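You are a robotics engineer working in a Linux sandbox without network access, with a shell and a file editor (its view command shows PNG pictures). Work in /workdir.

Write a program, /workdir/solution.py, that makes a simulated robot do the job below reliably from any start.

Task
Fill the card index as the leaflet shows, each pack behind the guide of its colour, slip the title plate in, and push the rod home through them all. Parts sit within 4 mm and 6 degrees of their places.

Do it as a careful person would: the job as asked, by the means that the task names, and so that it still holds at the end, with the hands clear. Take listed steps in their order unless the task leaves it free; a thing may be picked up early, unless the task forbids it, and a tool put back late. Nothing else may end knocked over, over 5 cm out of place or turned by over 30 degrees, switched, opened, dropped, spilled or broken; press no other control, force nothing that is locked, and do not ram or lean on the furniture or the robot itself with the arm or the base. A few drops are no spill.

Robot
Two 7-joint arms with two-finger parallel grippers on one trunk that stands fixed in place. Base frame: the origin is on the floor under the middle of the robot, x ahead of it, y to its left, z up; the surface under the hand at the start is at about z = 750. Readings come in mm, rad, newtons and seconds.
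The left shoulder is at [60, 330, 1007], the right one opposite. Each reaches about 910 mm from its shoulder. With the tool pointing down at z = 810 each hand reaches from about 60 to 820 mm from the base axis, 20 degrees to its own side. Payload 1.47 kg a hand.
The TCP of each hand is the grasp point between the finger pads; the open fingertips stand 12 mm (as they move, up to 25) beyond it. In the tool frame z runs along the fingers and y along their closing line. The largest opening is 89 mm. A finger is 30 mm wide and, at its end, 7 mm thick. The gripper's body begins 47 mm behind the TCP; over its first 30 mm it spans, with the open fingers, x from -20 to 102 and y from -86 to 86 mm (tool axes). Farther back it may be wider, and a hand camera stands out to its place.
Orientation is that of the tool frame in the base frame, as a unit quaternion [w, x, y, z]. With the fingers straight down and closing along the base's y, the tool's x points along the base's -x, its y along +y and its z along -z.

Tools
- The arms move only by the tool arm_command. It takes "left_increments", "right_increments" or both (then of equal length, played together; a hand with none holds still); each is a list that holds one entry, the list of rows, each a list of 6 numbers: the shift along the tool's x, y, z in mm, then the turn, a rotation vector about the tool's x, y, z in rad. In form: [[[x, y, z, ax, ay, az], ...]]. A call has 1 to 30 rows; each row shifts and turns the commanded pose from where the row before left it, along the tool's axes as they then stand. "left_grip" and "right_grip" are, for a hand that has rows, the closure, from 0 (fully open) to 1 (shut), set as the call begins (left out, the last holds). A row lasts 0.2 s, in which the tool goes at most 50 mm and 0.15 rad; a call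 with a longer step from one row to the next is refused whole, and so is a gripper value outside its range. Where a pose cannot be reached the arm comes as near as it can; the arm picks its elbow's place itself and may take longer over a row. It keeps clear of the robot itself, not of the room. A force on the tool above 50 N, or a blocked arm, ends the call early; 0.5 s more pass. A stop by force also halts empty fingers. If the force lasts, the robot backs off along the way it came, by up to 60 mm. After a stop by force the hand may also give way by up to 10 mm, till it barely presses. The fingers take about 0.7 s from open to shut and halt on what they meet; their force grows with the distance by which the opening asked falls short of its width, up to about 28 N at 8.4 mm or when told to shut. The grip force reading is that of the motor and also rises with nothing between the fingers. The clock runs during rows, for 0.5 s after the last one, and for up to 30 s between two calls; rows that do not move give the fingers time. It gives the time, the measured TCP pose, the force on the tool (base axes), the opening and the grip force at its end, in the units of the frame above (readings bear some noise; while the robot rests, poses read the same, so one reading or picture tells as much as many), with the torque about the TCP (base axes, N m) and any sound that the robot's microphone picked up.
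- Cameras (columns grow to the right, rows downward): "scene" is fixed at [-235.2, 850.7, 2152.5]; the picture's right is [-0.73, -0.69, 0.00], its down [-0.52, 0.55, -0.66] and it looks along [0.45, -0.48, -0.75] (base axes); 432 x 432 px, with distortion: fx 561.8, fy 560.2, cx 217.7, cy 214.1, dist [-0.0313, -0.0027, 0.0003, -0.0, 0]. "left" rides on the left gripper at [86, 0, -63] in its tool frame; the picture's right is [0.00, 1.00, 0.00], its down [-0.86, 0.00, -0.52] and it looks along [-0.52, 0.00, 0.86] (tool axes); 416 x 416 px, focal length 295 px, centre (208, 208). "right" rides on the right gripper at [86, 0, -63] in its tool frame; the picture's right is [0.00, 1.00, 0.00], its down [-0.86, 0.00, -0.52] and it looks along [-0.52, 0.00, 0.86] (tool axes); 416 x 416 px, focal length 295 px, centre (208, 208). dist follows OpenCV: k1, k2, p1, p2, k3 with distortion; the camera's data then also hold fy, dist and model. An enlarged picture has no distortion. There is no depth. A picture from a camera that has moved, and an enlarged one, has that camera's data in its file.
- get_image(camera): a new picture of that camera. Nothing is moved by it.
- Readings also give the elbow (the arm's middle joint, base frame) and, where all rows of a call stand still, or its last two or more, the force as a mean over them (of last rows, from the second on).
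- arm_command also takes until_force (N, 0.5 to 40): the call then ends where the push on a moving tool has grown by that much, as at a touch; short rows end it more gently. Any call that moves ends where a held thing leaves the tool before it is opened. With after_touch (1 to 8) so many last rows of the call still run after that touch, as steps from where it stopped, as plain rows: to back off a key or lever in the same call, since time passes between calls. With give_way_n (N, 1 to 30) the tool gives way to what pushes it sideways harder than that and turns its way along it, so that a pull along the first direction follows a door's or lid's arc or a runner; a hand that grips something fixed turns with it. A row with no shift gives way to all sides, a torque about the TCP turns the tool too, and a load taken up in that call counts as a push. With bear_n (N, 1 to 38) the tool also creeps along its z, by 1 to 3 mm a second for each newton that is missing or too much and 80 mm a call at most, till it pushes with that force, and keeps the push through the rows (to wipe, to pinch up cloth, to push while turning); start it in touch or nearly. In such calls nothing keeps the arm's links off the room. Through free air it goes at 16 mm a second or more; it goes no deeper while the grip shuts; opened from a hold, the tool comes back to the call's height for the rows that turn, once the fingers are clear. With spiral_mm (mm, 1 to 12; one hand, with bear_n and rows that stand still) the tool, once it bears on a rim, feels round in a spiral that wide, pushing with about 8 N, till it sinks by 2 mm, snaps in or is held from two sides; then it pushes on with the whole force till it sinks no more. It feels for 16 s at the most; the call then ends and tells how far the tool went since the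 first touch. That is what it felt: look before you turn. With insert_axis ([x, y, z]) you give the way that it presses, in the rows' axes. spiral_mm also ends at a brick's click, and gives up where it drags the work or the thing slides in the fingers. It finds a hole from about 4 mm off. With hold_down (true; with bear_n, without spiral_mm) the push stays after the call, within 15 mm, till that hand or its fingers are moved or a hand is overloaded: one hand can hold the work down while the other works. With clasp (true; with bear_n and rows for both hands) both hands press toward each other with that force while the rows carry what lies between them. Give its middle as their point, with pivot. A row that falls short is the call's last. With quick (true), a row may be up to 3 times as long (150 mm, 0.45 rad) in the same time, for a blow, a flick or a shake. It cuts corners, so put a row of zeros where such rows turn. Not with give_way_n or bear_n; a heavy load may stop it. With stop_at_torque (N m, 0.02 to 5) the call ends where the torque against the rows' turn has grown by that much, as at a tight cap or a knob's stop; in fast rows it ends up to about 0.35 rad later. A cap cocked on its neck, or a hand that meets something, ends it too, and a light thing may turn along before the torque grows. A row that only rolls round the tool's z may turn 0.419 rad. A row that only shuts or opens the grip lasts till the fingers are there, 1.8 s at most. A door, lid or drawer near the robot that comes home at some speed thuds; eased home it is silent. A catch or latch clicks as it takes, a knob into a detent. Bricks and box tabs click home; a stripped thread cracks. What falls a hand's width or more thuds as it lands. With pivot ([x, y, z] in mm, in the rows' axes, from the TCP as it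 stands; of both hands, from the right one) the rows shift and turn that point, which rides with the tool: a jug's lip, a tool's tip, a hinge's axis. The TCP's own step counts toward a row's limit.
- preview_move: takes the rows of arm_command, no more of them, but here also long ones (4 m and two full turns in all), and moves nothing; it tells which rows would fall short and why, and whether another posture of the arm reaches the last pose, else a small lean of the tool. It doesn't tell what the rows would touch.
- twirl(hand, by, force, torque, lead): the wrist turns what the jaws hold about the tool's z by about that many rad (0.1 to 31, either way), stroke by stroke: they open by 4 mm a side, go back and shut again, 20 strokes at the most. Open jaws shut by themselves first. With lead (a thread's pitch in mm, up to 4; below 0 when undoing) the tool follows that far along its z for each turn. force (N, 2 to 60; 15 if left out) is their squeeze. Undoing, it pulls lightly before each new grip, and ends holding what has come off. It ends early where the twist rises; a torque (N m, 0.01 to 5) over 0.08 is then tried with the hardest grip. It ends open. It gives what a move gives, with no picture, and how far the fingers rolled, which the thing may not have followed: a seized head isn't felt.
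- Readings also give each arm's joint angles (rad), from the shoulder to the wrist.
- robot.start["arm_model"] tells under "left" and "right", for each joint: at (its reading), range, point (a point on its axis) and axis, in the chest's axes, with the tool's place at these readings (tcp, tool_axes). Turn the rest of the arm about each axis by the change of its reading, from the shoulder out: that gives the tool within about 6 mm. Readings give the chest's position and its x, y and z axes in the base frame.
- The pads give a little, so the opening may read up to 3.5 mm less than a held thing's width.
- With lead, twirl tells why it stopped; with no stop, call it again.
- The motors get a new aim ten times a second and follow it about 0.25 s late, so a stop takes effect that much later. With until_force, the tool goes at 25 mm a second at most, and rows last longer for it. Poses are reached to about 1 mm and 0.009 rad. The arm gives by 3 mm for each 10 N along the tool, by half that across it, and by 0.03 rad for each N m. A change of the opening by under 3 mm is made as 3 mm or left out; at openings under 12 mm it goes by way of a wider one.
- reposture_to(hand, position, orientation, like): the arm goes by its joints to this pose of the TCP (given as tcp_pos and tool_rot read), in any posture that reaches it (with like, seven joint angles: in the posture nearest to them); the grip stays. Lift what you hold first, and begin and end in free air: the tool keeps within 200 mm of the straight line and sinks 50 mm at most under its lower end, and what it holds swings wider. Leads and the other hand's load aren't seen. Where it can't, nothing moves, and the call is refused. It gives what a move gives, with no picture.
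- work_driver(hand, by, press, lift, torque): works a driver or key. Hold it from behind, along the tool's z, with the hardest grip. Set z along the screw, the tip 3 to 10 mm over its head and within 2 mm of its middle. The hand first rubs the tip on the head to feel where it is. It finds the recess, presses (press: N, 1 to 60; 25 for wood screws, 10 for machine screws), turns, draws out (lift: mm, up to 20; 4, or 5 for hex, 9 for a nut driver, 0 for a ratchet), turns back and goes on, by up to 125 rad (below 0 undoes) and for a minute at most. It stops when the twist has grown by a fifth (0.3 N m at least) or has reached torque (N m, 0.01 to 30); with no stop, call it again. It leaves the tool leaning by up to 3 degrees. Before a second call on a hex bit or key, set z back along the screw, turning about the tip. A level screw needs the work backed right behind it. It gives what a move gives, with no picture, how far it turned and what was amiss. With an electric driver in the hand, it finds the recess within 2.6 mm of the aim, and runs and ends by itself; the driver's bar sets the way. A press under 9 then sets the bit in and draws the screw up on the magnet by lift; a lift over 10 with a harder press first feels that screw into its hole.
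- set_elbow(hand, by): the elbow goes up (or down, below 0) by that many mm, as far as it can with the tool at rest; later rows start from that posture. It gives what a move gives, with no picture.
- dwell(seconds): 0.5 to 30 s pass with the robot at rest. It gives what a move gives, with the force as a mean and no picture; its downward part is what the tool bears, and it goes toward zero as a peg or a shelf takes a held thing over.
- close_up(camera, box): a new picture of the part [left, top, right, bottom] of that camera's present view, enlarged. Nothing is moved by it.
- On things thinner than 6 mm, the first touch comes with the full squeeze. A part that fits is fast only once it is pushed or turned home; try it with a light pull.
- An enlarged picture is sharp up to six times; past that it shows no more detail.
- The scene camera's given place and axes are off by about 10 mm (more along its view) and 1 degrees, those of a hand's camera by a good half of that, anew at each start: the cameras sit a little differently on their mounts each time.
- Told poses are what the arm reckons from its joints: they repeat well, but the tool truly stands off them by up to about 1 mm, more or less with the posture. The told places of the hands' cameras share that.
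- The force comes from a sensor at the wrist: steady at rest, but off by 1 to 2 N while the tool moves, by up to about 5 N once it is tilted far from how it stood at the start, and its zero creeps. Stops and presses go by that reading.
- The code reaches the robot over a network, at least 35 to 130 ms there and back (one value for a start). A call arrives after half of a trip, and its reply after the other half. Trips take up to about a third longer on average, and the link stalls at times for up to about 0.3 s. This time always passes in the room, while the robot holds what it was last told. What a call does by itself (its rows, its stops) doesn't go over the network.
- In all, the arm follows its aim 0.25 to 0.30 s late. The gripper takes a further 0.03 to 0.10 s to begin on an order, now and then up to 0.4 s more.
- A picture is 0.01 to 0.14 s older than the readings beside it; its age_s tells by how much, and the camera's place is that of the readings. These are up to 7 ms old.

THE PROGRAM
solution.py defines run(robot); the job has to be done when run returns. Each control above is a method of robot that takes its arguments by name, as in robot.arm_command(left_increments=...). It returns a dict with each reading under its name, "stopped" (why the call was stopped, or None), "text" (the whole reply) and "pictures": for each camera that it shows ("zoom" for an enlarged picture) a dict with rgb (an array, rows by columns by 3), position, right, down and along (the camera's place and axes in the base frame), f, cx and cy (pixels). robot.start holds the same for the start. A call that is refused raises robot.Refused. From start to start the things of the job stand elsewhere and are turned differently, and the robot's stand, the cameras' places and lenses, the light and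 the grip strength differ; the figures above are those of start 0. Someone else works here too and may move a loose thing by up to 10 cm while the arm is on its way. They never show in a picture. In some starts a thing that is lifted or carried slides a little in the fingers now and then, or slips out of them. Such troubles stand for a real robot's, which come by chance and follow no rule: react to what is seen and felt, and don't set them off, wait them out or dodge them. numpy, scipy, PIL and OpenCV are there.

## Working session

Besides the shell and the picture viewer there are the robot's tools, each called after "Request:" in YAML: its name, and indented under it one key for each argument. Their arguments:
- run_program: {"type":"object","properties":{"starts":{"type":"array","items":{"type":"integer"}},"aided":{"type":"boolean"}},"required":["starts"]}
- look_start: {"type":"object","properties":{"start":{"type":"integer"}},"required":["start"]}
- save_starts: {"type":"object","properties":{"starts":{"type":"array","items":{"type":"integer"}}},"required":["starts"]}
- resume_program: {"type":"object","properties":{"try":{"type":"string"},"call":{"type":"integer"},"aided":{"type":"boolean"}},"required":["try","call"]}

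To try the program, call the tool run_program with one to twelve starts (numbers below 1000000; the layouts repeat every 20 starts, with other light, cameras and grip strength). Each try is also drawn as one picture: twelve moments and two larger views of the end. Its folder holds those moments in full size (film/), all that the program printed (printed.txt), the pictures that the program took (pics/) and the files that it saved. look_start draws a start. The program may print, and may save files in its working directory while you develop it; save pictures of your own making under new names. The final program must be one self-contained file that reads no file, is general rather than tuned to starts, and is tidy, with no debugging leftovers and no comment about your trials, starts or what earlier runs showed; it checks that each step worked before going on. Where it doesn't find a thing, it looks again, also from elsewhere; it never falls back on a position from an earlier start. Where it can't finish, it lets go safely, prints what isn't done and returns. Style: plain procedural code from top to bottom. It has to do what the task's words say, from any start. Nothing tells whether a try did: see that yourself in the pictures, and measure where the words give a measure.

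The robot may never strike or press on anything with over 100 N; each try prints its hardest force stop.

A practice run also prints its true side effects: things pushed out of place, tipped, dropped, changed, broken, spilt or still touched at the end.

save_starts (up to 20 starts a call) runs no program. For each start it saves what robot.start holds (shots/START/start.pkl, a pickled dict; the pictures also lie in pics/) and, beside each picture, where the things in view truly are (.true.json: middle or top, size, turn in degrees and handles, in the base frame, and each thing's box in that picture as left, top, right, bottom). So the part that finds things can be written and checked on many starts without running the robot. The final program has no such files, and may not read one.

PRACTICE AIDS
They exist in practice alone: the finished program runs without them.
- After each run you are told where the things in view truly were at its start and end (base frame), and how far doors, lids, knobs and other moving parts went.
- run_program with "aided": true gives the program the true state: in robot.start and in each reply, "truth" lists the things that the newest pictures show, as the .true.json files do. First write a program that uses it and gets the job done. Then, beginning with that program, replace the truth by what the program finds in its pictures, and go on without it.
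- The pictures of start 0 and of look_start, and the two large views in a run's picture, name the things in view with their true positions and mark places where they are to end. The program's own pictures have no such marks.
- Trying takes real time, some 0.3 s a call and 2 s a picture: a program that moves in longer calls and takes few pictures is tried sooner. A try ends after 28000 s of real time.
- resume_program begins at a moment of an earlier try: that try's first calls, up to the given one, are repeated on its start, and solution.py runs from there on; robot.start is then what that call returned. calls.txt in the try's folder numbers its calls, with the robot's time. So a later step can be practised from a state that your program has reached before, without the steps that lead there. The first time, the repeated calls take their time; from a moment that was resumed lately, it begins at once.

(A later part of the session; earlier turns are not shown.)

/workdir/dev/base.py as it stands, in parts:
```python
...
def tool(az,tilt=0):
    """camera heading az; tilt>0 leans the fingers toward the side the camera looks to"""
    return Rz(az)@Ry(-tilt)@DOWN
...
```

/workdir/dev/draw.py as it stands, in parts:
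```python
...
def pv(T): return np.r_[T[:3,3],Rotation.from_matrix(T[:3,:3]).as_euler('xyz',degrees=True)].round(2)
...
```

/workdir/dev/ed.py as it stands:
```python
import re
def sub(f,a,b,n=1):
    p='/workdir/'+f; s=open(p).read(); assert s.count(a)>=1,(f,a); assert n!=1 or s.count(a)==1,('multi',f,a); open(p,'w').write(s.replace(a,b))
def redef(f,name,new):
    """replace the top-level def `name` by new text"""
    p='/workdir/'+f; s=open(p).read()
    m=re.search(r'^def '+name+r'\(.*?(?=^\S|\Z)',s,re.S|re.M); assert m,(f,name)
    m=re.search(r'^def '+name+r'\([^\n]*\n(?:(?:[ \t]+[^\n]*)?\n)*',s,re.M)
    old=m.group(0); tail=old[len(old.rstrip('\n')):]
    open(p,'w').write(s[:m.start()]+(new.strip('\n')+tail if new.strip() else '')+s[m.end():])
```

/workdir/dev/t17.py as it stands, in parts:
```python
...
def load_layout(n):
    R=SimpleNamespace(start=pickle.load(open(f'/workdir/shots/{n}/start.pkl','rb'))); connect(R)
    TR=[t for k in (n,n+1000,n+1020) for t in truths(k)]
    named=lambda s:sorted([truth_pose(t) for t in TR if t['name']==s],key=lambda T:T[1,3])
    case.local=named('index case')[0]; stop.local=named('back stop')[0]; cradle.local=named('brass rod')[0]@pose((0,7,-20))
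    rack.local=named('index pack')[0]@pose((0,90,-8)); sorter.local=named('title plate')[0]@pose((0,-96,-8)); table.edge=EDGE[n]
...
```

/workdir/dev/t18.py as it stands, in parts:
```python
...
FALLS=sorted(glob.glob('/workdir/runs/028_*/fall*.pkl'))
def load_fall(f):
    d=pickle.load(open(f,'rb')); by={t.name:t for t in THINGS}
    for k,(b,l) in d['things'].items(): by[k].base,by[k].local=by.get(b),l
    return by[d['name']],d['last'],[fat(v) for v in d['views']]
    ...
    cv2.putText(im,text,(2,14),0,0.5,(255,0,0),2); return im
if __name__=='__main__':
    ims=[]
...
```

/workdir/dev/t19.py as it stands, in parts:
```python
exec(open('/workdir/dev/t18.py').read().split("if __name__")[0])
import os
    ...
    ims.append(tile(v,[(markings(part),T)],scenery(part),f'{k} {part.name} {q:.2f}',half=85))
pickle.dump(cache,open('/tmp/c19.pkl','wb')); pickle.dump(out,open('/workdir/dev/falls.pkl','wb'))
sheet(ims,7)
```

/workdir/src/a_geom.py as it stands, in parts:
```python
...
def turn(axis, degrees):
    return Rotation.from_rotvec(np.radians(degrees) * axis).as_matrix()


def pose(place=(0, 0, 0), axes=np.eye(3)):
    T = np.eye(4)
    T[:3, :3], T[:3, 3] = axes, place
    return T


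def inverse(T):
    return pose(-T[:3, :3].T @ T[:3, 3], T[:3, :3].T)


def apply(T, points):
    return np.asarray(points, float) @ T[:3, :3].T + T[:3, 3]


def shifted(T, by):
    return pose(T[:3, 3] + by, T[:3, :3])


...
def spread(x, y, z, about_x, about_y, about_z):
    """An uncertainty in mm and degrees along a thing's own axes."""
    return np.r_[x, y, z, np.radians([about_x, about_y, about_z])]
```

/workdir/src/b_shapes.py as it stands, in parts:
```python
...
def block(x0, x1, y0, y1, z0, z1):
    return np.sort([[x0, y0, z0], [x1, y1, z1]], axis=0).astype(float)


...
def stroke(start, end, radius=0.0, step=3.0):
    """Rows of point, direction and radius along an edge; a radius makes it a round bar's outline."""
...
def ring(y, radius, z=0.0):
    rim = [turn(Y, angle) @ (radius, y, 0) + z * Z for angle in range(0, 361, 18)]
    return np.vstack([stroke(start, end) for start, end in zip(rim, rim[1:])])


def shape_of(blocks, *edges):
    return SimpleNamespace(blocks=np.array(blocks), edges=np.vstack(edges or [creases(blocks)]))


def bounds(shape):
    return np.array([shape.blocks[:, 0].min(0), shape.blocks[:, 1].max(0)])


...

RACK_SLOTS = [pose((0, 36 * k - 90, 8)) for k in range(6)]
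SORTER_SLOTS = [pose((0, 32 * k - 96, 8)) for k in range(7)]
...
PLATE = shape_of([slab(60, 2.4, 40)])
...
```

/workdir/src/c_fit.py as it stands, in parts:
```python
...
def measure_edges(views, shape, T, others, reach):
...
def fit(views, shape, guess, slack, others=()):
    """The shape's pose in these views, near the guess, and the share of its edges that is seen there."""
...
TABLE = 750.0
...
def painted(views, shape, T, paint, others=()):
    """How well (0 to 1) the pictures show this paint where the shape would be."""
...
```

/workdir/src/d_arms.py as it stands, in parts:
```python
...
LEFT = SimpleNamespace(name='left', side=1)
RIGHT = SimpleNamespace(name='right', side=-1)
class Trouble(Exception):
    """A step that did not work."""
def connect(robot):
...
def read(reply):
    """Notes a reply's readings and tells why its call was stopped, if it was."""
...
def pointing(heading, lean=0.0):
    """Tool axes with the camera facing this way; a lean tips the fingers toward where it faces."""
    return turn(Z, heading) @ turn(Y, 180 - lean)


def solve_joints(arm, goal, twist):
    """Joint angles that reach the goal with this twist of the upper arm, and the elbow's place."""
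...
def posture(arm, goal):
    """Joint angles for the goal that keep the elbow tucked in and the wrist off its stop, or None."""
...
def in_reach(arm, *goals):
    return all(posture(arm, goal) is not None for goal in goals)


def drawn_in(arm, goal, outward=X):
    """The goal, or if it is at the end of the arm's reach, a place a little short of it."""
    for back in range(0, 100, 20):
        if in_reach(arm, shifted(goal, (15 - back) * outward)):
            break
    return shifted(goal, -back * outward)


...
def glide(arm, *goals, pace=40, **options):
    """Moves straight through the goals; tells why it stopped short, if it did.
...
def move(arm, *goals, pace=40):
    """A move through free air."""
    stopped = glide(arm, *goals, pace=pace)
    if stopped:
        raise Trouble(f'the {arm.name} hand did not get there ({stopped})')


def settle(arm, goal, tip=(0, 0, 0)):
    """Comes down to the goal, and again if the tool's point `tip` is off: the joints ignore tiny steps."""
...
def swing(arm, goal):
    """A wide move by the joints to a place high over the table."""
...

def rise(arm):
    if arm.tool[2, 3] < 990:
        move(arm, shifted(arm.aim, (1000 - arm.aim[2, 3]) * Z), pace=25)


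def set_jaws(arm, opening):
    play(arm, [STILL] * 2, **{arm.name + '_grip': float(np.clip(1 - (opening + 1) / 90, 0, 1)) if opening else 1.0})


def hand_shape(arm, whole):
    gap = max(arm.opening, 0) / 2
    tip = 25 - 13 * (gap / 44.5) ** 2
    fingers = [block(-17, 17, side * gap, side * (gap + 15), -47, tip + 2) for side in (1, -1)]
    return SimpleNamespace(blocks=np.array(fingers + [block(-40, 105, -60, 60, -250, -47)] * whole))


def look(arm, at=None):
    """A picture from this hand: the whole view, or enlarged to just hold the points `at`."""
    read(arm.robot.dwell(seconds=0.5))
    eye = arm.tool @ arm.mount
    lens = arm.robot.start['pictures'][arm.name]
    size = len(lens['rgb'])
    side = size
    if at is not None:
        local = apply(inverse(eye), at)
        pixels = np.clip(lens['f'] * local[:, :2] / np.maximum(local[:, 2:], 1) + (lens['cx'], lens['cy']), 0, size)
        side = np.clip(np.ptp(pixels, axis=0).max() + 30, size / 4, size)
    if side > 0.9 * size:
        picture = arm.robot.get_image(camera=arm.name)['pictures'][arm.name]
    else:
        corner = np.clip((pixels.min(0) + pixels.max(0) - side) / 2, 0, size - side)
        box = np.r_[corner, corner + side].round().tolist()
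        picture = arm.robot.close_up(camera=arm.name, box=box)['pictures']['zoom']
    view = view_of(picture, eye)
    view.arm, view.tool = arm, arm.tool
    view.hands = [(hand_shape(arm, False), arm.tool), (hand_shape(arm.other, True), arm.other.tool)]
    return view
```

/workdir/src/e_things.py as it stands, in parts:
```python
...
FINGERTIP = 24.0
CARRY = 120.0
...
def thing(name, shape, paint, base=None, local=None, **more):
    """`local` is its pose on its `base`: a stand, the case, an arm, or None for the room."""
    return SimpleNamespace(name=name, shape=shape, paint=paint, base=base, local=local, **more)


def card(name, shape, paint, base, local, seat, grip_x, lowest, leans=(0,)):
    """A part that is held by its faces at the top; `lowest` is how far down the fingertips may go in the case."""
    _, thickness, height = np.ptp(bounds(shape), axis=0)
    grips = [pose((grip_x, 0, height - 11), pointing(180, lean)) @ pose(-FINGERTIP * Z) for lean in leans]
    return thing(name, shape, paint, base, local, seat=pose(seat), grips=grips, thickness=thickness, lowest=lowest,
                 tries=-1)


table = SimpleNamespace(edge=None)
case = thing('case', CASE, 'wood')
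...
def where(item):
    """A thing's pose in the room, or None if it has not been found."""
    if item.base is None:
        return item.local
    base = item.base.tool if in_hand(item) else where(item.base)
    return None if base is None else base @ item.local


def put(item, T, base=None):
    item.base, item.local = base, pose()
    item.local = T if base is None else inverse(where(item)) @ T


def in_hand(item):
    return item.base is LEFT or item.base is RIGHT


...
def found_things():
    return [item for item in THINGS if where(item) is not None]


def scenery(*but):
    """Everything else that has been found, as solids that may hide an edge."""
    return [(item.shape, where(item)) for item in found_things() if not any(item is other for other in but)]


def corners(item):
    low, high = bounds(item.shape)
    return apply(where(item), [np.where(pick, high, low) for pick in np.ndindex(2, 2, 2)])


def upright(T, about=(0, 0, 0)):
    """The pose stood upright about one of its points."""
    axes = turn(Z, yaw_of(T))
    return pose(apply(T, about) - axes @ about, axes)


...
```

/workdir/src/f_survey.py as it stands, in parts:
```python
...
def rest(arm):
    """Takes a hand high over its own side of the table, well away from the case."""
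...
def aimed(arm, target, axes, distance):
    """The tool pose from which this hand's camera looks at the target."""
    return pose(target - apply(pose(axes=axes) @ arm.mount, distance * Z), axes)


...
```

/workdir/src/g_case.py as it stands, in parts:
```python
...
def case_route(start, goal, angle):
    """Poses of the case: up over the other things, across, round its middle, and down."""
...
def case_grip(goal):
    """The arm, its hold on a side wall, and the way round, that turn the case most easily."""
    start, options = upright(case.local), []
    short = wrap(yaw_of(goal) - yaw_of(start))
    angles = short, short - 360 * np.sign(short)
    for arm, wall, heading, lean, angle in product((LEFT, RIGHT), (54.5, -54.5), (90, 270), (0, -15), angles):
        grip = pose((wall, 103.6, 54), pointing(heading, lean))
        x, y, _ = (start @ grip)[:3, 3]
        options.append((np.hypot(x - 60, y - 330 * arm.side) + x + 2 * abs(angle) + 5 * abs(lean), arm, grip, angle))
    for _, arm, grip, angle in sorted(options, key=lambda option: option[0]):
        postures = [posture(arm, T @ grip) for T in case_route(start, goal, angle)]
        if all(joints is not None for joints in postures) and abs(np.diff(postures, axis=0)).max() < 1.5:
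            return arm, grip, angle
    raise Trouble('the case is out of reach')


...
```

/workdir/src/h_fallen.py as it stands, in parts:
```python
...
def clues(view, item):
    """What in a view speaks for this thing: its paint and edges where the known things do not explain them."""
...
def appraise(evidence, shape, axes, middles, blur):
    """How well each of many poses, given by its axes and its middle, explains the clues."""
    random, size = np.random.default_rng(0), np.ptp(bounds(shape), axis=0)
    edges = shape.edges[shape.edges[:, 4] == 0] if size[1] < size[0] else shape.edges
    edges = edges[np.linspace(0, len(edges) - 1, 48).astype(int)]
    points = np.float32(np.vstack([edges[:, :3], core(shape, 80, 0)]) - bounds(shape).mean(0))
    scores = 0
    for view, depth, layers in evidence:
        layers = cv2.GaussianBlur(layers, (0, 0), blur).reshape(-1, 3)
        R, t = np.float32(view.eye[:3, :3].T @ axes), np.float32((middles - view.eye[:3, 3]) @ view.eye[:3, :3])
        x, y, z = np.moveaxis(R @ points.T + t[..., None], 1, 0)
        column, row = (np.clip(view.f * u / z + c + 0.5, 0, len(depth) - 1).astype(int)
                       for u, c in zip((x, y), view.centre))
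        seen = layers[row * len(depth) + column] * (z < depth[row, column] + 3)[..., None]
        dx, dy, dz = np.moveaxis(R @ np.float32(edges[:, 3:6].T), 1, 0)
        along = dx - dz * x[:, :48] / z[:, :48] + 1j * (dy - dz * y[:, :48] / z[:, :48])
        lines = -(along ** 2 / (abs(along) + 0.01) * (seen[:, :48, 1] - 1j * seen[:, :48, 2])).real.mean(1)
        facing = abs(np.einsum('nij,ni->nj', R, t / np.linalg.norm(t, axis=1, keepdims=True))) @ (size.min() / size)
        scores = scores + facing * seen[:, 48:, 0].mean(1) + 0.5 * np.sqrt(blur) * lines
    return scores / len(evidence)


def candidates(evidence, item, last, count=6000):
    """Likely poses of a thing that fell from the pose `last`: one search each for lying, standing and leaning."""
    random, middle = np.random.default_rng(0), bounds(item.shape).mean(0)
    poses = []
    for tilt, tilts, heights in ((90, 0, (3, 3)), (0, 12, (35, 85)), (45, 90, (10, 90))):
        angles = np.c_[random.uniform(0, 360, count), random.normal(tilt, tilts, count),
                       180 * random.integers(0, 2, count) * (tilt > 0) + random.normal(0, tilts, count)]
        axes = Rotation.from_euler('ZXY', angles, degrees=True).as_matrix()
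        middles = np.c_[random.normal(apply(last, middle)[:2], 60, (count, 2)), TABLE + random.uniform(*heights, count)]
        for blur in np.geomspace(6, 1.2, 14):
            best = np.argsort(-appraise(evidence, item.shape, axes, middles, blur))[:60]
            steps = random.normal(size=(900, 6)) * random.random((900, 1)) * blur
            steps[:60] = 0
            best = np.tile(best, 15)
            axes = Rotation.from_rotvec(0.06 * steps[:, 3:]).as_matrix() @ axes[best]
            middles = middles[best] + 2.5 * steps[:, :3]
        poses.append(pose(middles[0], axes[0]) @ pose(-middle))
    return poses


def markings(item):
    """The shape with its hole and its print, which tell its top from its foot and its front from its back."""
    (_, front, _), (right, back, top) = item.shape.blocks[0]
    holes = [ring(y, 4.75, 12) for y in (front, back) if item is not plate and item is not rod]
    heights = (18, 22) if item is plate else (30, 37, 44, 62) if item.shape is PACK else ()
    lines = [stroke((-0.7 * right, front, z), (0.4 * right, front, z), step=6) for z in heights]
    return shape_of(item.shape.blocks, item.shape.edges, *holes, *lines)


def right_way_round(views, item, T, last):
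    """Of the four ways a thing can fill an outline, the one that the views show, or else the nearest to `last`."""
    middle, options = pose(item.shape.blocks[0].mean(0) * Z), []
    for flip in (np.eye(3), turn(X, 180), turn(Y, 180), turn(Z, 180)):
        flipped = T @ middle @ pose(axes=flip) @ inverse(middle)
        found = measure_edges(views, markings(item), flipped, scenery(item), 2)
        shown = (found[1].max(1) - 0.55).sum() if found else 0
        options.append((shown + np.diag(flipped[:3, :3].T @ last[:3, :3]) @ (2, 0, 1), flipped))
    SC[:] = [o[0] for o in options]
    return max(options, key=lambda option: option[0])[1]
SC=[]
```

View /workdir/v/a.png

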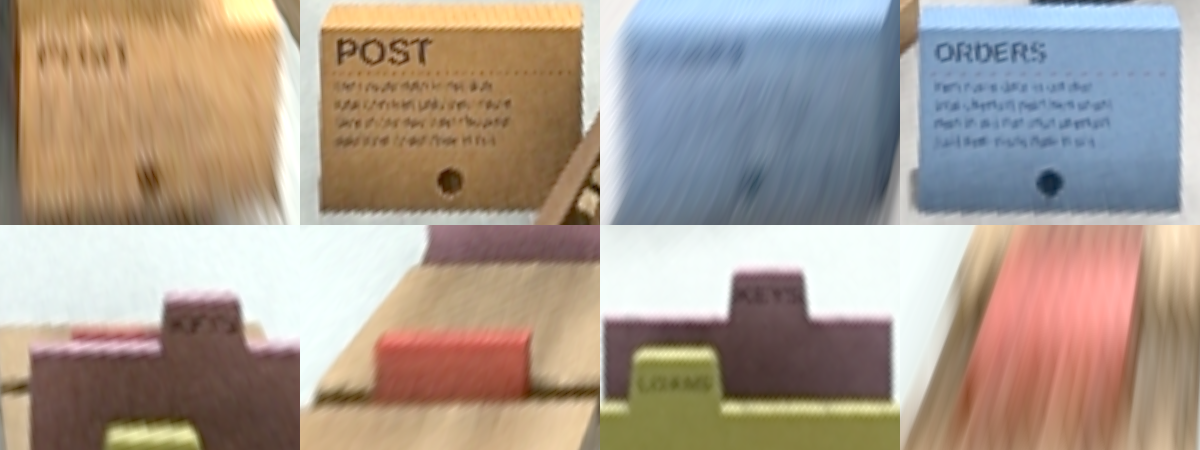

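```bash
cd /workdir && git init -q . 2>/dev/null; rm -rf .git; cp -r src /tmp/src_before_recovery && mv src/h_fallen.py src/f_tfallen.py && python3 - <<'E'
exec(open('dev/ed.py').read())
# --- shapes
sub('src/b_shapes.py','''RACK_SLOTS = [''','''def fingertip(opening):
    """How far the fingers end beyond the TCP."""
    return 25 - 13 * (opening / 89) ** 2


def hand_shape(opening, margin=0.0, whole=True):
    """Pads, fingers and their links; if whole, also the body, the camera and the wrist."""
    inner, tip = max(opening, 0) / 2, fingertip(opening) + margin
    fingers = [block(-half - margin, half + margin, side * inner, side * (inner + thick + margin), tip - far, tip - near)
               for half, thick, near, far in ((15, 7, 0, 7), (15, 14, 7, 45), (12, 30, 45, 58), (10, 50, 58, 90))
               for side in (1, -1)]
    body = [block(-35, 35, -54, 54, -170, -43), block(-56, 110, -18, 18, -125, -60), block(-55, 55, -55, 55, -280, -170)]
    return SimpleNamespace(blocks=np.array(fingers + body * whole))


def gap(shape, T, solids):
    """The least gap between a shape and the solids, each a pair of shape and pose; below 0 if they overlap."""
    gaps = []
    for other, S in solids:
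        A, B = T[:3, :3].T, S[:3, :3].T
        axes = np.vstack([A, B, np.cross(A[:, None], B).reshape(9, 3) + 1e-9])
        axes /= np.linalg.norm(axes, axis=1, keepdims=True)
        offsets = (apply(T, shape.blocks.mean(1))[:, None] - apply(S, other.blocks.mean(1))) @ axes.T
        spans = (np.ptp(shape.blocks, axis=1) @ abs(A @ axes.T))[:, None] + np.ptp(other.blocks, axis=1) @ abs(B @ axes.T)
        gaps.append((abs(offsets) - spans / 2).max(2).min())
    return min(gaps)


RACK_SLOTS = [''')
redef('src/d_arms.py','hand_shape','')
sub('src/d_arms.py',"[(hand_shape(arm, False), arm.tool), (hand_shape(arm.other, True), arm.other.tool)]","[(hand_shape(hand.opening, 2.5, whole=hand is not arm), hand.tool) for hand in (LEFT, RIGHT)]")
redef('src/d_arms.py','rise','''
def rise(arm):
    if arm.tool[2, 3] < 990:
        move(arm, shifted(arm.aim, (1000 - arm.aim[2, 3]) * Z), pace=25)
''')
sub('src/d_arms.py','''def drawn_in(''','''def can_follow(arm, goals):
    """Whether the arm can go through these poses without a change of posture."""
    postures = [posture(arm, goal) for goal in goals]
    return all(joints is not None for joints in postures) and abs(np.diff(postures, axis=0)).max() < 1.5


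def drawn_in(''')
sub('src/g_case.py','''        postures = [posture(arm, T @ grip) for T in case_route(start, goal, angle)]
        if all(joints is not None for joints in postures) and abs(np.diff(postures, axis=0)).max() < 1.5:
''','''        if can_follow(arm, [T @ grip for T in case_route(start, goal, angle)]):
''')
# --- things
sub('src/e_things.py','''base=base, local=local, **more)''','''base=base, local=local, fallen=False, tries=0, **more)''')
sub('src/e_things.py','''thickness=thickness, lowest=lowest,
                 tries=-1)''','''thickness=thickness, lowest=lowest)''')
sub('src/e_things.py','''def in_hand(item):''','''def lose(item):
    """Notes that a thing is no longer where it was thought to be."""
    item.last = where(item)
    item.base, item.local, item.fallen = None, None, True


def in_hand(item):''')
redef('src/e_things.py','grasp','''
def grasp(arm, item, goal, grip, distance, width):
    """Comes at a thing along the fingers from this distance, shuts the jaws on it and checks their opening."""
    opening = arm.opening
    settle(arm, goal @ pose(-distance * Z), FINGERTIP * Z)
    if glide(arm, goal, pace=3, until_force=4):
        move(arm, goal @ pose(-distance * Z), pace=8)
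        raise Trouble(f'the fingers met something at the {item.name}')
    set_jaws(arm, 0)
    if abs(arm.opening - width) > 1.5 + 0.03 * width:
        set_jaws(arm, opening)
        move(arm, goal @ pose(-distance * Z), pace=8)
        raise Trouble(f'the fingers missed the {item.name}')
    item.home = where(item)
    item.base, item.local, item.arm = arm, inverse(grip), arm
''')
redef('src/f_survey.py','seek','')
redef('src/f_survey.py','circle','''
def circle(arm, target, distance, at=None):
    """Views of a point from all round."""
    views = []
    rest(arm.other)
    for heading in 180 - 30 * arm.side + np.array([-105, -35, 35, 105]):
        goals = [aimed(arm, target, turn(Y, -tilt) @ pointing(heading), distance) for tilt in (20, 32, 44)]
        goals = [goal for goal in goals if in_reach(arm, goal)]
        if goals:
            swing(arm, goals[0])
            views.append(look(arm, at))
    return views
''')
s=open('src/f_survey.py').read().rstrip('\n')+'\n'; open('src/f_survey.py','w').write(s)
s=open('src/f_tfallen.py').read(); s=s[:s.index('def markings')]
s=s.replace('''    random, middle = np.random.default_rng(0), bounds(item.shape).mean(0)
    poses = []
    for tilt, tilts, heights in ((90, 0, (3, 3)), (0, 12, (35, 85)), (45, 90, (10, 90))):''','''    random, middle = np.random.default_rng(item.tries), bounds(item.shape).mean(0)
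    poses = []
    for tilt, tilts, heights in ((90 * (item is not rod), 0, (4, 4)), (0, 12, (middle[2], 85)), (45, 90, (10, 90))):''')
s=s.replace("    random, size = np.random.default_rng(0), np.ptp(bounds(shape), axis=0)\n","    size = np.ptp(bounds(shape), axis=0)\n")
s+='''def markings(item):
    """The shape with its hole, or the plate with its title, which tell how it is turned."""
    holes = [ring(y, 4.75, 12) for y in item.shape.blocks[0, :, 1]]
    title = [stroke((-22, -1.2, z), (22, -1.2, z)) for z in (18, 22)]
    return shape_of(item.shape.blocks, item.shape.edges, *(title if item is plate else [] if item is rod else holes))


def right_way_round(views, item, T):
    """Of the four ways a thing can fill an outline, the one that the views show, or else the one that it had."""
    middle, options = pose(item.shape.blocks[0].mean(0) * Z), []
    for flip in (np.eye(3), turn(X, 180), turn(Y, 180), turn(Z, 180)):
        flipped = T @ middle @ pose(axes=flip) @ inverse(middle)
        found = measure_edges(views, markings(item), flipped, scenery(item), 2)
        shown = (found[1].max(1) - 0.55).sum() if found else 0
        options.append((shown + np.diag(flipped[:3, :3].T @ item.last[:3, :3]) @ (2, 0, 8), flipped))
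    return max(options, key=lambda option: option[0])[1]


def spot(views, item, near, guesses):
    """The pose of a fallen thing in these views, or None."""
    evidence, middle, options = [clues(view, item) for view in views], bounds(item.shape).mean(0), []
    for guess in guesses + candidates(evidence, item, near):
        T = right_way_round(views, item, fit(views, item.shape, guess, spread(3, 3, 3, 3, 3, 3), scenery(item))[0])
        T, share = fit(views, item.shape, T, spread(2, 2, 2, 2, 2, 2), scenery(item))
        if share > 0.5 and painted(views, item.shape, T, item.paint, scenery(item)) > 0.15:
            options.append((appraise(evidence, item.shape, T[None, :3, :3], apply(T, [middle]), 1.2)[0], T))
    return max(options, key=lambda option: option[0])[1] if options else None


def seek(item):
    """Looks for a fallen thing from all round where it was last, then farther off, and then once more closely."""
    for arm in (LEFT, RIGHT):
        rise(arm)
        set_jaws(arm, 89)
    guesses = [item.home] + ([] if item is rod else [case.local @ item.seat])
    for aside in (0 * X, 130 * Y, -130 * Y, -110 * X, 110 * X):
        near = apply(item.last, bounds(item.shape).mean(0)) * (1, 1, 0) + aside + (TABLE + 40) * Z
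        arm = LEFT if near[1] > 0 else RIGHT
        views = circle(arm, near, 360)
        T = spot(views, item, near, guesses) if views else None
        if T is not None:
            break
    else:
        raise Trouble(f'the {item.name} is nowhere to be seen')
    put(item, T)
    views += circle(arm, corners(item).mean(0), 300, corners(item))
    rest(arm)
    for stand in (case, rack, sorter):
        T, share = fit(views, stand.shape, upright(stand.local), spread(2, 2, 0.3, 0.1, 0.1, 1), scenery(stand))
        if share > 0.5:
            stand.local = T
    T = right_way_round(views, item, item.local)
    put(item, fit(views, item.shape, T, spread(2, 2, 2, 2, 2, 2), scenery(item))[0])
'''
s=s.replace("def candidates(evidence, item, last, count=6000):","def candidates(evidence, item, near, count=6000):").replace("that fell from the pose `last`:","that fell near this place:").replace("random.normal(apply(last, middle)[:2], 60","random.normal(near[:2], 60")
open('src/f_tfallen.py','w').write(s)
open('src/f_uregrip.py','w').write('''

# ---------------------------------------------------------------- taking up a part that has fallen

def grips_on(item):
    """The ways to hold a thing, each as the tool's pose on it and the width between the jaws."""
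    if item is rod:
        return [(pose((0, y, 0), turn(Y, roll) @ pointing(90)) @ pose((depth - FINGERTIP) * Z), 4.9)
                for y, roll, depth in product((-44, -60, -76), range(0, 360, 15), (7, 5))]
    width, thickness, height = np.ptp(item.shape.blocks[0], axis=0)
    grips = [(grip, thickness) for grip in item.grips]
    for share, heading in product(np.linspace(-1, 1, 5), (0, 180)):
        for edge, lean in product((0, 90, 180, 270), range(-60, 61, 20)):
            along, out = (height, width) if edge % 180 else (width, height)
            pinch = pose((share * (along / 2 - 15), 0, out / 2 - 11), pointing(heading, lean))
            grips.append((pose(height / 2 * Z, turn(Y, edge)) @ pinch @ pose(-FINGERTIP * Z), thickness))
        for face, lean, depth in product((90, -90), (-25, 0, 25), (9.5, min(thickness + 1.2, 7))):
            pinch = pose((share * (width / 2 - 15), 0, thickness / 2 - depth), pointing(heading, lean))
            grips.append((pose(height / 2 * Z, turn(X, face)) @ pinch @ pose(-fingertip(height) * Z), height))
    return grips


def release_height(part, grip):
    """How high in the case the part's foot is when the fingertips are as low as they may go."""
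    tips = apply(grip, [(-15, 0, FINGERTIP), (15, 0, FINGERTIP)])[:, 2].min()
    return max(part.lowest - tips, part.seat[2, 3] + 0.7)


def fileable(arm, part, grip):
    """Whether a part that is held like this can be lowered well into its slot."""
    height = release_height(part, grip)
    if grip[2, 2] > -0.7 or height > part.rim - 15:
        return False
    low = upright(case.local) @ pose((0, part.seat[1, 3], height)) @ grip
    clear = gap(hand_shape(part.thickness + 9), low, scenery(part)) > 1
    return clear and in_reach(arm, low, shifted(low, CARRY * Z))


def awkwardness(item, grip, width):
    """Grows with the tool's slant on the thing, with its distance from the middle, and for a shallow grip."""
    middle = apply(inverse(grip), bounds(item.shape).mean(0))
    return 2 * (1 - abs(grip[:3, 2]).max()) + abs(middle[0]) / 60 + max(middle[2] - fingertip(width), -8) / 60


def way_in(goal):
    """Tool poses from high above, down, and then along the fingers to the goal."""
    start = goal @ pose(-45 * Z)
    return [shifted(start, max(1010 - start[2, 3], 120) * Z), *[shifted(start, up * Z) for up in (80, 50, 25, 0)],
            *[goal @ pose(-back * Z) for back in (30, 15, 0)]]


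def plan_pick(item):
    """The arm, grip and width that take up a fallen thing with room all round and the fewest changes of hand."""
    T, random, options = where(item), np.random.default_rng(item.tries), []
    solids, top = scenery(), [(shape_of([block(0, 9, 0, 9, 0, 9)]), pose())]
    top = [(SimpleNamespace(blocks=block(table.edge, 2000, -2000, 2000, 0, TABLE - 1.5)[None]), pose())]
    for grip, width in grips_on(item):
        goal, hand = T @ grip, hand_shape(min(width + 14, 89))
        if goal[2, 2] > 0 or gap(hand, goal, top) < 1.5:
            continue
        room = gap(hand, goal, solids)
        for arm in ([RIGHT] if item is rod else [LEFT, RIGHT]) * (room > 1.5):
            changes = 0 if item is rod or fileable(arm, item, grip) else 2 if grip[2, 2] < -0.35 else 1
            cost = (changes + awkwardness(item, grip, width) + 1.5 * goal[2, 2] + 2 / room - 0.3 * goal[0, 2]
                    - arm.side * goal[1, 3] / 500 + 0.5 * random.random())
            options.append((cost, arm, grip, width))
    for _, arm, grip, width in sorted(options, key=lambda option: option[0]):
        way, hand = way_in(T @ grip), hand_shape(min(width + 14, 89))
        if all(gap(hand, tool, solids) > 1.5 for tool in way) and can_follow(arm, [*way[::2], shifted(way[-1], 130 * Z)]):
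            return arm, grip, width
    return None


def pick_up(item):
    """Takes a fallen thing up as it lies."""
    plan = plan_pick(item)
    if plan is None:
        raise Trouble(f'there is no room to take the {item.name}')
    arm, grip, width = plan
    way = way_in(where(item) @ grip)
    rest(arm.other)
    swing(arm, way[0])
    set_jaws(arm, min(width + 14, 89))
    move(arm, way[4], pace=20)
    T, share = fit([look(arm)], item.shape, where(item), spread(1, 1, 1, 0.5, 0.5, 0.5), scenery(item))
    lose(item)
    if share < 0.35:
        raise Trouble(f'the {item.name} has shifted')
    grasp(arm, item, T @ grip, grip, 16, width)
    out = Z - T[:3, 1] * T[2, 1] * (item is not rod and abs(T[2, 1]) < 0.5)
    move(arm, shifted(arm.aim, 60 * out), shifted(arm.aim, 130 * out), pace=8)


def plan_handover(part):
    """A grip for the other hand, fit for filing if there is one, and the part's pose where the two hands meet."""
    giver, held, options = part.base, inverse(part.local), []
    solids = [(hand_shape(giver.opening + 14), held)]
    for grip, width in grips_on(part):
        room = gap(hand_shape(width + 14), grip, solids)
        if width == part.thickness and room > 6 and held[:3, 2] @ grip[:3, 2] < 0.35:
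            changes = 0 if fileable(giver.other, part, grip) else 6 if grip[2, 2] < -0.35 else 3
            options.append((changes + awkwardness(part, grip, width) + 10 / room, grip))
    for _, grip in sorted(options, key=lambda option: option[0]):
        facing = Rotation.align_vectors(-giver.side * Y, (held - grip)[:3, 2])[0].as_matrix()
        places = [pose((470, 0, 990), turn(Y, angle) @ facing) @ pose(-bounds(part.shape).mean(0))
                  for angle in range(0, 360, 20)]
        for T in sorted(places, key=lambda T: (T @ (held + grip))[:3, 2] @ (-0.3, 0, 1))[:18 if held[:3, 2] @ grip[:3, 2] < -0.9 else 7]:
            if in_reach(giver, T @ held) and can_follow(giver.other, [T @ grip @ pose(-110 * Z), T @ grip]):
                return grip, T
    raise Trouble(f'the {part.name} cannot be passed from hand to hand')


def hand_over(part):
    """Passes a part to the other hand, for a better grip."""
    giver, taker = part.base, part.base.other
    grip, T = plan_handover(part)
    rest(taker)
    carry(giver, T @ inverse(part.local))
    swing(taker, where(part) @ grip @ pose(-110 * Z))
    set_jaws(taker, part.thickness + 14)
    for distance, slack in ((100, 3), (40, 1)):
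        move(taker, where(part) @ grip @ pose(-distance * Z), pace=15)
        T, share = fit([look(giver), look(taker)], part.shape, where(part), slack * spread(1, 1, 1, 1, 1, 1))
        if share < 0.4:
            move(taker, taker.aim @ pose(-80 * Z))
            raise Trouble(f'the {part.name} is not seen in the fingers')
        put(part, T, giver)
    grasp(taker, part, T @ grip, grip, 16, part.thickness)
    set_jaws(giver, giver.opening + 14)
    move(giver, giver.aim @ pose(-100 * Z), pace=15)
    rest(giver)


def carry(arm, goal):
    """Takes a held thing high over the table to a pose that may be turned any way."""
    glide(arm, shifted(arm.aim, max(1050 - arm.aim[2, 3], 0) * Z), pace=20)
    swing(arm, goal)
''')
sub('src/f_uregrip.py',"    solids, top = scenery(), [(shape_of([block(0, 9, 0, 9, 0, 9)]), pose())]\n","    solids = scenery()\n")
sub('src/e_things.py',"thickness=thickness, lowest=lowest)","thickness=thickness, lowest=lowest,\n                 rim=76.0 if shape is PLATE else 51.6)")
E
cat > dev/t20.py <<'E'
exec(open('/workdir/dev/t18.py').read().split("if __name__")[0])
P=pickle.load(open('/workdir/dev/falls.pkl','rb'))
def setup(k):
    f=FALLS[k]; run=f.rsplit('/',1)[0]
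    connect(SimpleNamespace(start=pickle.load(open(run+'/start.pkl','rb'))))
    part,last,V=load_fall(f); table.edge=case.local[0,3]-90; put(part,P[k]); return part
def tell(part,grip,width): 
    return f"{'face' if width==part.thickness else 'EDGE'} at {apply(grip,fingertip(width)*Z).round()} dir {grip[:3,2].round(1)}"
def chain(part):
    t=time.time(); plan=plan_pick(part); t1=time.time()-t
    if plan is None: return f'NONE {t1:.1f}s'
    arm,grip,width=plan; s=f'{t1:.1f}s {arm.name[0]} {tell(part,grip,width)} tilt {np.degrees(np.arccos(-(where(part)@grip)[2,2])):.0f}'
    part.base,part.local=arm,inverse(grip); arm.opening=width
    for _ in range(3):
        if fileable(part.base,part,inverse(part.local)): return s
        t=time.time()
        try: g,T=plan_handover(part)
        except Trouble as e: return s+' HANDOVER FAILS'
        room=gap(hand_shape(part.thickness+14),g,[(hand_shape(part.base.opening+14),inverse(part.local))])
        part.base,part.local=part.base.other,inverse(g); part.base.opening=part.thickness
        s+=f' -> {time.time()-t:.1f}s {tell(part,g,part.thickness)} room {room:.0f}'
    return s+' LOOP'
if __name__=='__main__':
    for k in range(len(FALLS)):
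        part=setup(k); print(k,part.name,chain(part),flush=True)
E
python3 dev/t20.py
```

```text
Traceback (most recent call last):
  File "/workdir/dev/t20.py", line 25, in <module>
    part=setup(k); print(k,part.name,chain(part),flush=True)
                                     ~~~~~^^^^^^
  File "/workdir/dev/t20.py", line 10, in chain
    t=time.time(); plan=plan_pick(part); t1=time.time()-t
                        ~~~~~~~~~^^^^^^
  File "/workdir/src/f_uregrip.py", line 62, in plan_pick
    for arm in ([RIGHT] if item is rod else [LEFT, RIGHT]) * (room > 1.5):
               ~~~~~~~~~~~~~~~~~~~~~~~~~~~~~~~~~~~~~~~~~~~~^~~~~~~~~~~~~~
TypeError: can't multiply sequence by non-int of type 'numpy.bool'
```

```bash
cd /workdir && python3 - <<'E'
exec(open('dev/ed.py').read())
sub('src/f_uregrip.py',"        for arm in ([RIGHT] if item is rod else [LEFT, RIGHT]) * (room > 1.5):","        for arm in [] if room < 1.5 else [RIGHT] if item is rod else [LEFT, RIGHT]:")
E
python3 dev/t20.py
```

```text
0 green pack 0.2s l face at [ 0.  0. 12.] dir [-0.  0.  1.] tilt 0 -> 0.4s face at [ 0.  0. 62.] dir [ 0.  0. -1.] room 52
1 green guide 1.1s r face at [19. -0. 66.] dir [ 0.3 -0.  -0.9] tilt 37
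2 blue guide 0.8s r face at [-19.   0.  66.] dir [-0.  0. -1.] tilt 1
3 grey pack 0.3s l face at [-18.   0.  12.] dir [0.3 0.  0.9] tilt 20 -> 0.3s face at [-0.  0. 62.] dir [-0.  0. -1.] room 50
4 back stop 0.7s l face at [-0.  0. 58.] dir [-0.  0. -1.] tilt 0
5 orange pack 0.8s l face at [ 0.  0. 62.] dir [ 0.  0. -1.] tilt 0
6 green guide NONE 3.2s
7 pink pack 0.2s l EDGE at [ 0.  4. 37.] dir [-0.  1. -0.] tilt 22 -> 0.2s face at [41.  0. 58.] dir [-0.5  0.  -0.9] room 19
8 yellow guide NONE 0.2s
9 orange guide 0.1s r EDGE at [ 0. -2. 39.] dir [-0. -1. -0.] tilt 14 -> 0.2s face at [-41.   0.  62.] dir [ 0.5  0.  -0.9] room 19
10 blue pack 0.5s l face at [-26.   0.  62.] dir [-0.  0. -1.] tilt 1
11 yellow guide NONE 0.2s
12 grey pack NONE 0.2s
13 orange pack 1.2s l face at [19.  0. 62.] dir [ 0.  0. -1.] tilt 0
14 green pack 0.4s l face at [-38.   0.  62.] dir [-0.  0. -1.] tilt 13
15 green guide 0.6s r face at [-0.  0. 66.] dir [-0.  0. -1.] tilt 0
16 back stop 0.1s l EDGE at [ 0.  2. 35.] dir [-0.  1. -0.] tilt 1 -> 0.1s face at [-37.   0.  58.] dir [ 0.3  0.  -0.9] room 12
17 orange pack 0.3s l EDGE at [ 0.  4. 37.] dir [ 0.  1. -0.] tilt 21 -> 0.2s face at [41.  0. 58.] dir [-0.5  0.  -0.9] room 19
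18 orange guide NONE 0.1s
19 green pack 0.8s r face at [ 4.  0. 62.] dir [-0.  0. -1.] tilt 8
20 back stop 0.1s l EDGE at [ 0.  0. 35.] dir [-0.  1. -0.] tilt 1 -> 0.1s face at [-37.   0.  58.] dir [ 0.3  0.  -0.9] room 12
21 green guide 0.7s r face at [-0.  0. 66.] dir [-0.  0. -1.] tilt 1
22 pink pack NONE 0.2s
23 yellow pack 0.3s l face at [37.  0. 62.] dir [-0.6  0.  -0.8] tilt 12
24 orange guide 0.3s r EDGE at [-38.   2.  39.] dir [ 0.4  0.9 -0. ] tilt 26 -> 0.2s face at [19.  0. 66.] dir [ 0.  0. -1.] room 29
25 green pack NONE 0.1s
26 blue pack 0.1s l EDGE at [ 0.  4. 37.] dir [ 0.  1. -0.] tilt 1 -> 0.2s face at [41.  0. 58.] dir [-0.5  0.  -0.9] room 19
27 yellow pack 0.3s l face at [41. -0. 58.] dir [-0.5 -0.  -0.9] tilt 1
28 back stop 0.6s l face at [ 0.  0. 58.] dir [ 0.  0. -1.] tilt 0
29 green guide 0.7s r face at [-0.  0. 66.] dir [-0.  0. -1.] tilt 0
30 blue pack 0.5s l face at [-26.   0.  62.] dir [-0.  0. -1.] tilt 0
31 grey pack 0.5s l face at [18.  0. 62.] dir [-0.3  0.  -0.9] tilt 20
32 grey guide 0.3s l face at [-18.  -0.  66.] dir [ 0.6 -0.  -0.8] tilt 13
```

```bash
cd /workdir && cat > /tmp/v3.py <<'E'
exec(open('/workdir/dev/t20.py').read().split("if __name__")[0].replace("t18.py').read().split(\"","t18.py').read().split(\"if __name__\")[0])#") if False else open('/workdir/dev/t20.py').read().rsplit("if __name__",1)[0])
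for k in (6,8,11,12,18,22,25):
    part=setup(k); T=where(part); print('##',k,part.name,pv(T),'edge',table.edge.round(),'in case',pv(inverse(case.local)@T))
    top=[(SimpleNamespace(blocks=block(0,2000,-2000,2000,0,TABLE-1.5)[None]),pose())]; o=[]
    for grip,width in grips_on(part):
        goal,hand=T@grip,hand_shape(min(width+14,89))
        if goal[2,2]>0 or gap(hand,goal,top)<1.5: continue
        g={t.name:gap(hand,goal,[(t.shape,where(t))]) for t in found_things()}; n=min(g,key=g.get)
        o.append((round(g[n],1),n,tell(part,grip,width),round(min(gap(hand,t,scenery()) for t in way_in(goal)),1),[(a.name[0],[int(in_reach(a,t)) for t in (way_in(goal)[0],goal)]) for a in (LEFT,RIGHT)] if g[n]>1.5 else ''))
    for x in sorted(o,key=lambda x:-x[0])[:4]: print(*x)
E
python3 /tmp/v3.py
```

```text
## 6 green guide [529.6  -98.43 750.41 -39.7    0.06 -42.11] edge 329.0 in case [130.24 111.24   0.2  -39.71   0.05  48.2 ]
7.0 green guide face at [22.  0. 82.] dir [-0.  0. -1.] 7.0 [('l', [0, 1]), ('r', [0, 0])]
7.0 green guide face at [41.  0. 62.] dir [-0.9  0.  -0.3] 7.0 [('l', [0, 0]), ('r', [0, 0])]
7.0 green guide face at [41.  0. 62.] dir [-0.8  0.  -0.6] 7.0 [('l', [0, 0]), ('r', [0, 0])]
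7.0 green guide face at [41.  0. 62.] dir [-0.5  0.  -0.9] 7.0 [('l', [0, 0]), ('r', [0, 0])]
## 8 yellow guide [438.34  46.63 784.14 -32.79  25.82 -96.82] edge 329.0 in case [-16.25  19.42  33.84 -32.86  25.76  -6.8 ]
-0.5 blue guide face at [-41.   0.  62.] dir [ 0.9  0.  -0.3] -0.5 
-0.5 blue guide face at [-41.   0.  62.] dir [ 0.9  0.  -0.3] -0.5 
-0.9 blue guide face at [-41.   0.  50.] dir [ 0.5  0.  -0.9] -0.9 
-0.9 blue guide face at [-41.   0.  50.] dir [ 0.5  0.  -0.9] -0.9 
## 11 yellow guide [ 416.33 -214.74  775.94  -70.24   -0.38   -4.16] edge 289.0 in case [205.95  39.77  25.87 -70.28  -0.31  86.5 ]
-1.5 case face at [-37.   0.  66.] dir [ 0.6  0.  -0.8] -1.5 
-2.7 sorter face at [-41.   0.  62.] dir [ 0.8  0.  -0.6] -2.7 
-3.5 sorter EDGE at [38.  2. 39.] dir [ 0.  1. -0.] -3.5 
-3.5 sorter EDGE at [38.  2. 39.] dir [-0.  1. -0.] -3.5 
## 12 grey pack [417.89  -9.68 758.86   4.26  -0.27 -90.9 ] edge 289.0 in case [ 0.53 38.63  9.05  4.12 -0.2  -0.32]
-5.9 case face at [-37.   0.  62.] dir [ 0.3  0.  -0.9] -5.9 
-5.9 case face at [-37.   0.  62.] dir [ 0.6  0.  -0.8] -5.9 
-5.9 case face at [-37.  -0.  62.] dir [ 0.6 -0.  -0.8] -5.9 
-5.9 case face at [-37.  -0.  62.] dir [ 0.3 -0.  -0.9] -5.9 
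## 18 orange guide [ 545.04 -165.27  787.06 -113.15   -1.69  -10.73] edge 290.0 in case [ 141.41  163.7    36.89 -113.22   -1.61   78.77]
-6.8 sorter face at [37.  0. 12.] dir [-0.3  0.   0.9] -6.8 
-8.3 case EDGE at [-38.   2.  39.] dir [ 0.  1. -0.] -8.3 
-8.3 case EDGE at [-38.   2.  39.] dir [-0.  1. -0.] -8.3 
-10.5 case EDGE at [38.  2. 39.] dir [ 0.  1. -0.] -10.5 
## 22 pink pack [ 338.96  216.47  758.64   -0.3    -0.08 -171.79] edge 290.0 in case [-216.37  -40.74    8.     -0.26   -0.05  -81.78]
1.5 yellow pack face at [41.  0. 37.] dir [-0.9  0.  -0.3] 1.5 
1.4 yellow pack face at [41.  0. 59.] dir [-1.  0. -0.] 1.4 
1.4 yellow pack face at [41.  0. 48.] dir [-1.  0. -0.] 1.4 
1.4 yellow pack face at [41.  0. 48.] dir [-0.9  0.  -0.3] 1.4 
## 25 green pack [ 527.36  344.03  756.58  -90.35    0.01 -174.65] edge 351.0 in case [-248.36   88.82    5.96  -90.33   -0.01  -85.12]
-5.7 rack EDGE at [38.  1. 37.] dir [-0.4  0.9 -0. ] -5.7 
-5.7 rack EDGE at [38.  1. 37.] dir [-0.4  0.9 -0. ] -5.7 
-7.4 yellow pack EDGE at [19.  1. 37.] dir [-0.4  0.9 -0. ] -7.4 
-7.4 yellow pack EDGE at [19.  1. 37.] dir [-0.4  0.9 -0. ] -7.4 
```

```bash
cd /workdir && cat > /tmp/v4.py <<'E'
exec(open('/workdir/dev/t20.py').read().rsplit("if __name__",1)[0])
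part=setup(6); T=where(part)
for g in (part.grips[0],part.grips[0]@pose(axes=turn(Z,180))):
  for t in way_in(T@g)[::2]:
    print(t[:3,3].round(),[(lambda j,e:None if j is None else (j.round(1).tolist(),int(e[1])))(*solve_joints(LEFT,t,tw)) for tw in (-0.6,0,0.6)])
E
python3 /tmp/v4.py; grep -n "def solve_joints" -B2 -A3 src/d_arms.py | head; grep -h ELBOW runs/027_*/log.txt | head
```

```text
[ 611.  -42. 1010.] [None, None, None]
[611. -42. 917.] [([0.5, 1.1, -0.6, 0.6, 1.1, 1.8, -0.5], 207), ([0.4, 1.0, 0.0, 0.7, 0.6, 1.7, -0.4], 230), ([0.2, 1.1, 0.6, 0.7, 0.1, 1.6, -0.2], 258)]
[611. -42. 867.] [([0.6, 1.1, -0.6, 0.8, 1.1, 1.7, -0.6], 196), ([0.4, 1.1, 0.0, 0.8, 0.6, 1.6, -0.5], 228), ([0.1, 1.1, 0.6, 0.8, 0.1, 1.5, -0.3], 265)]
[599. -56. 844.] [([0.7, 1.1, -0.6, 0.9, 1.1, 1.7, -0.6], 181), ([0.4, 1.0, 0.0, 0.9, 0.7, 1.5, -0.5], 221), ([0.1, 1.1, 0.6, 0.9, 0.1, 1.4, -0.3], 266)]
[ 611.  -42. 1010.] [None, None, None]
[611. -42. 917.] [([0.5, 1.1, -0.6, 0.6, 1.1, 1.8, 2.7], 208), ([0.3, 1.4, 0.0, 0.1, 0.7, 1.9, 2.9], 228), ([0.2, 1.1, 0.6, 0.7, 0.1, 1.6, 2.9], 258)]
[611. -42. 867.] [None, ([0.4, 1.1, 0.0, 0.8, 0.6, 1.6, 2.7], 228), ([0.1, 1.1, 0.6, 0.8, 0.1, 1.5, 2.9], 265)]
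[599. -56. 844.] [([0.7, 1.1, -0.6, 0.9, 1.1, 1.7, 2.5], 182), ([0.4, 1.0, 0.0, 0.9, 0.7, 1.5, 2.7], 221), ([0.1, 1.1, 0.6, 0.9, 0.1, 1.4, 2.8], 266)]
44-
45-
46:def solve_joints(arm, goal, twist):
47-    """Joint angles that reach the goal with this twist of the upper arm, and the elbow's place."""
48-    joints, free = np.array([0.5, 0, twist, 1.5, 0, 1.3, 0]), [0, 1, 3, 4, 5, 6]
49-    for _ in range(50):
```

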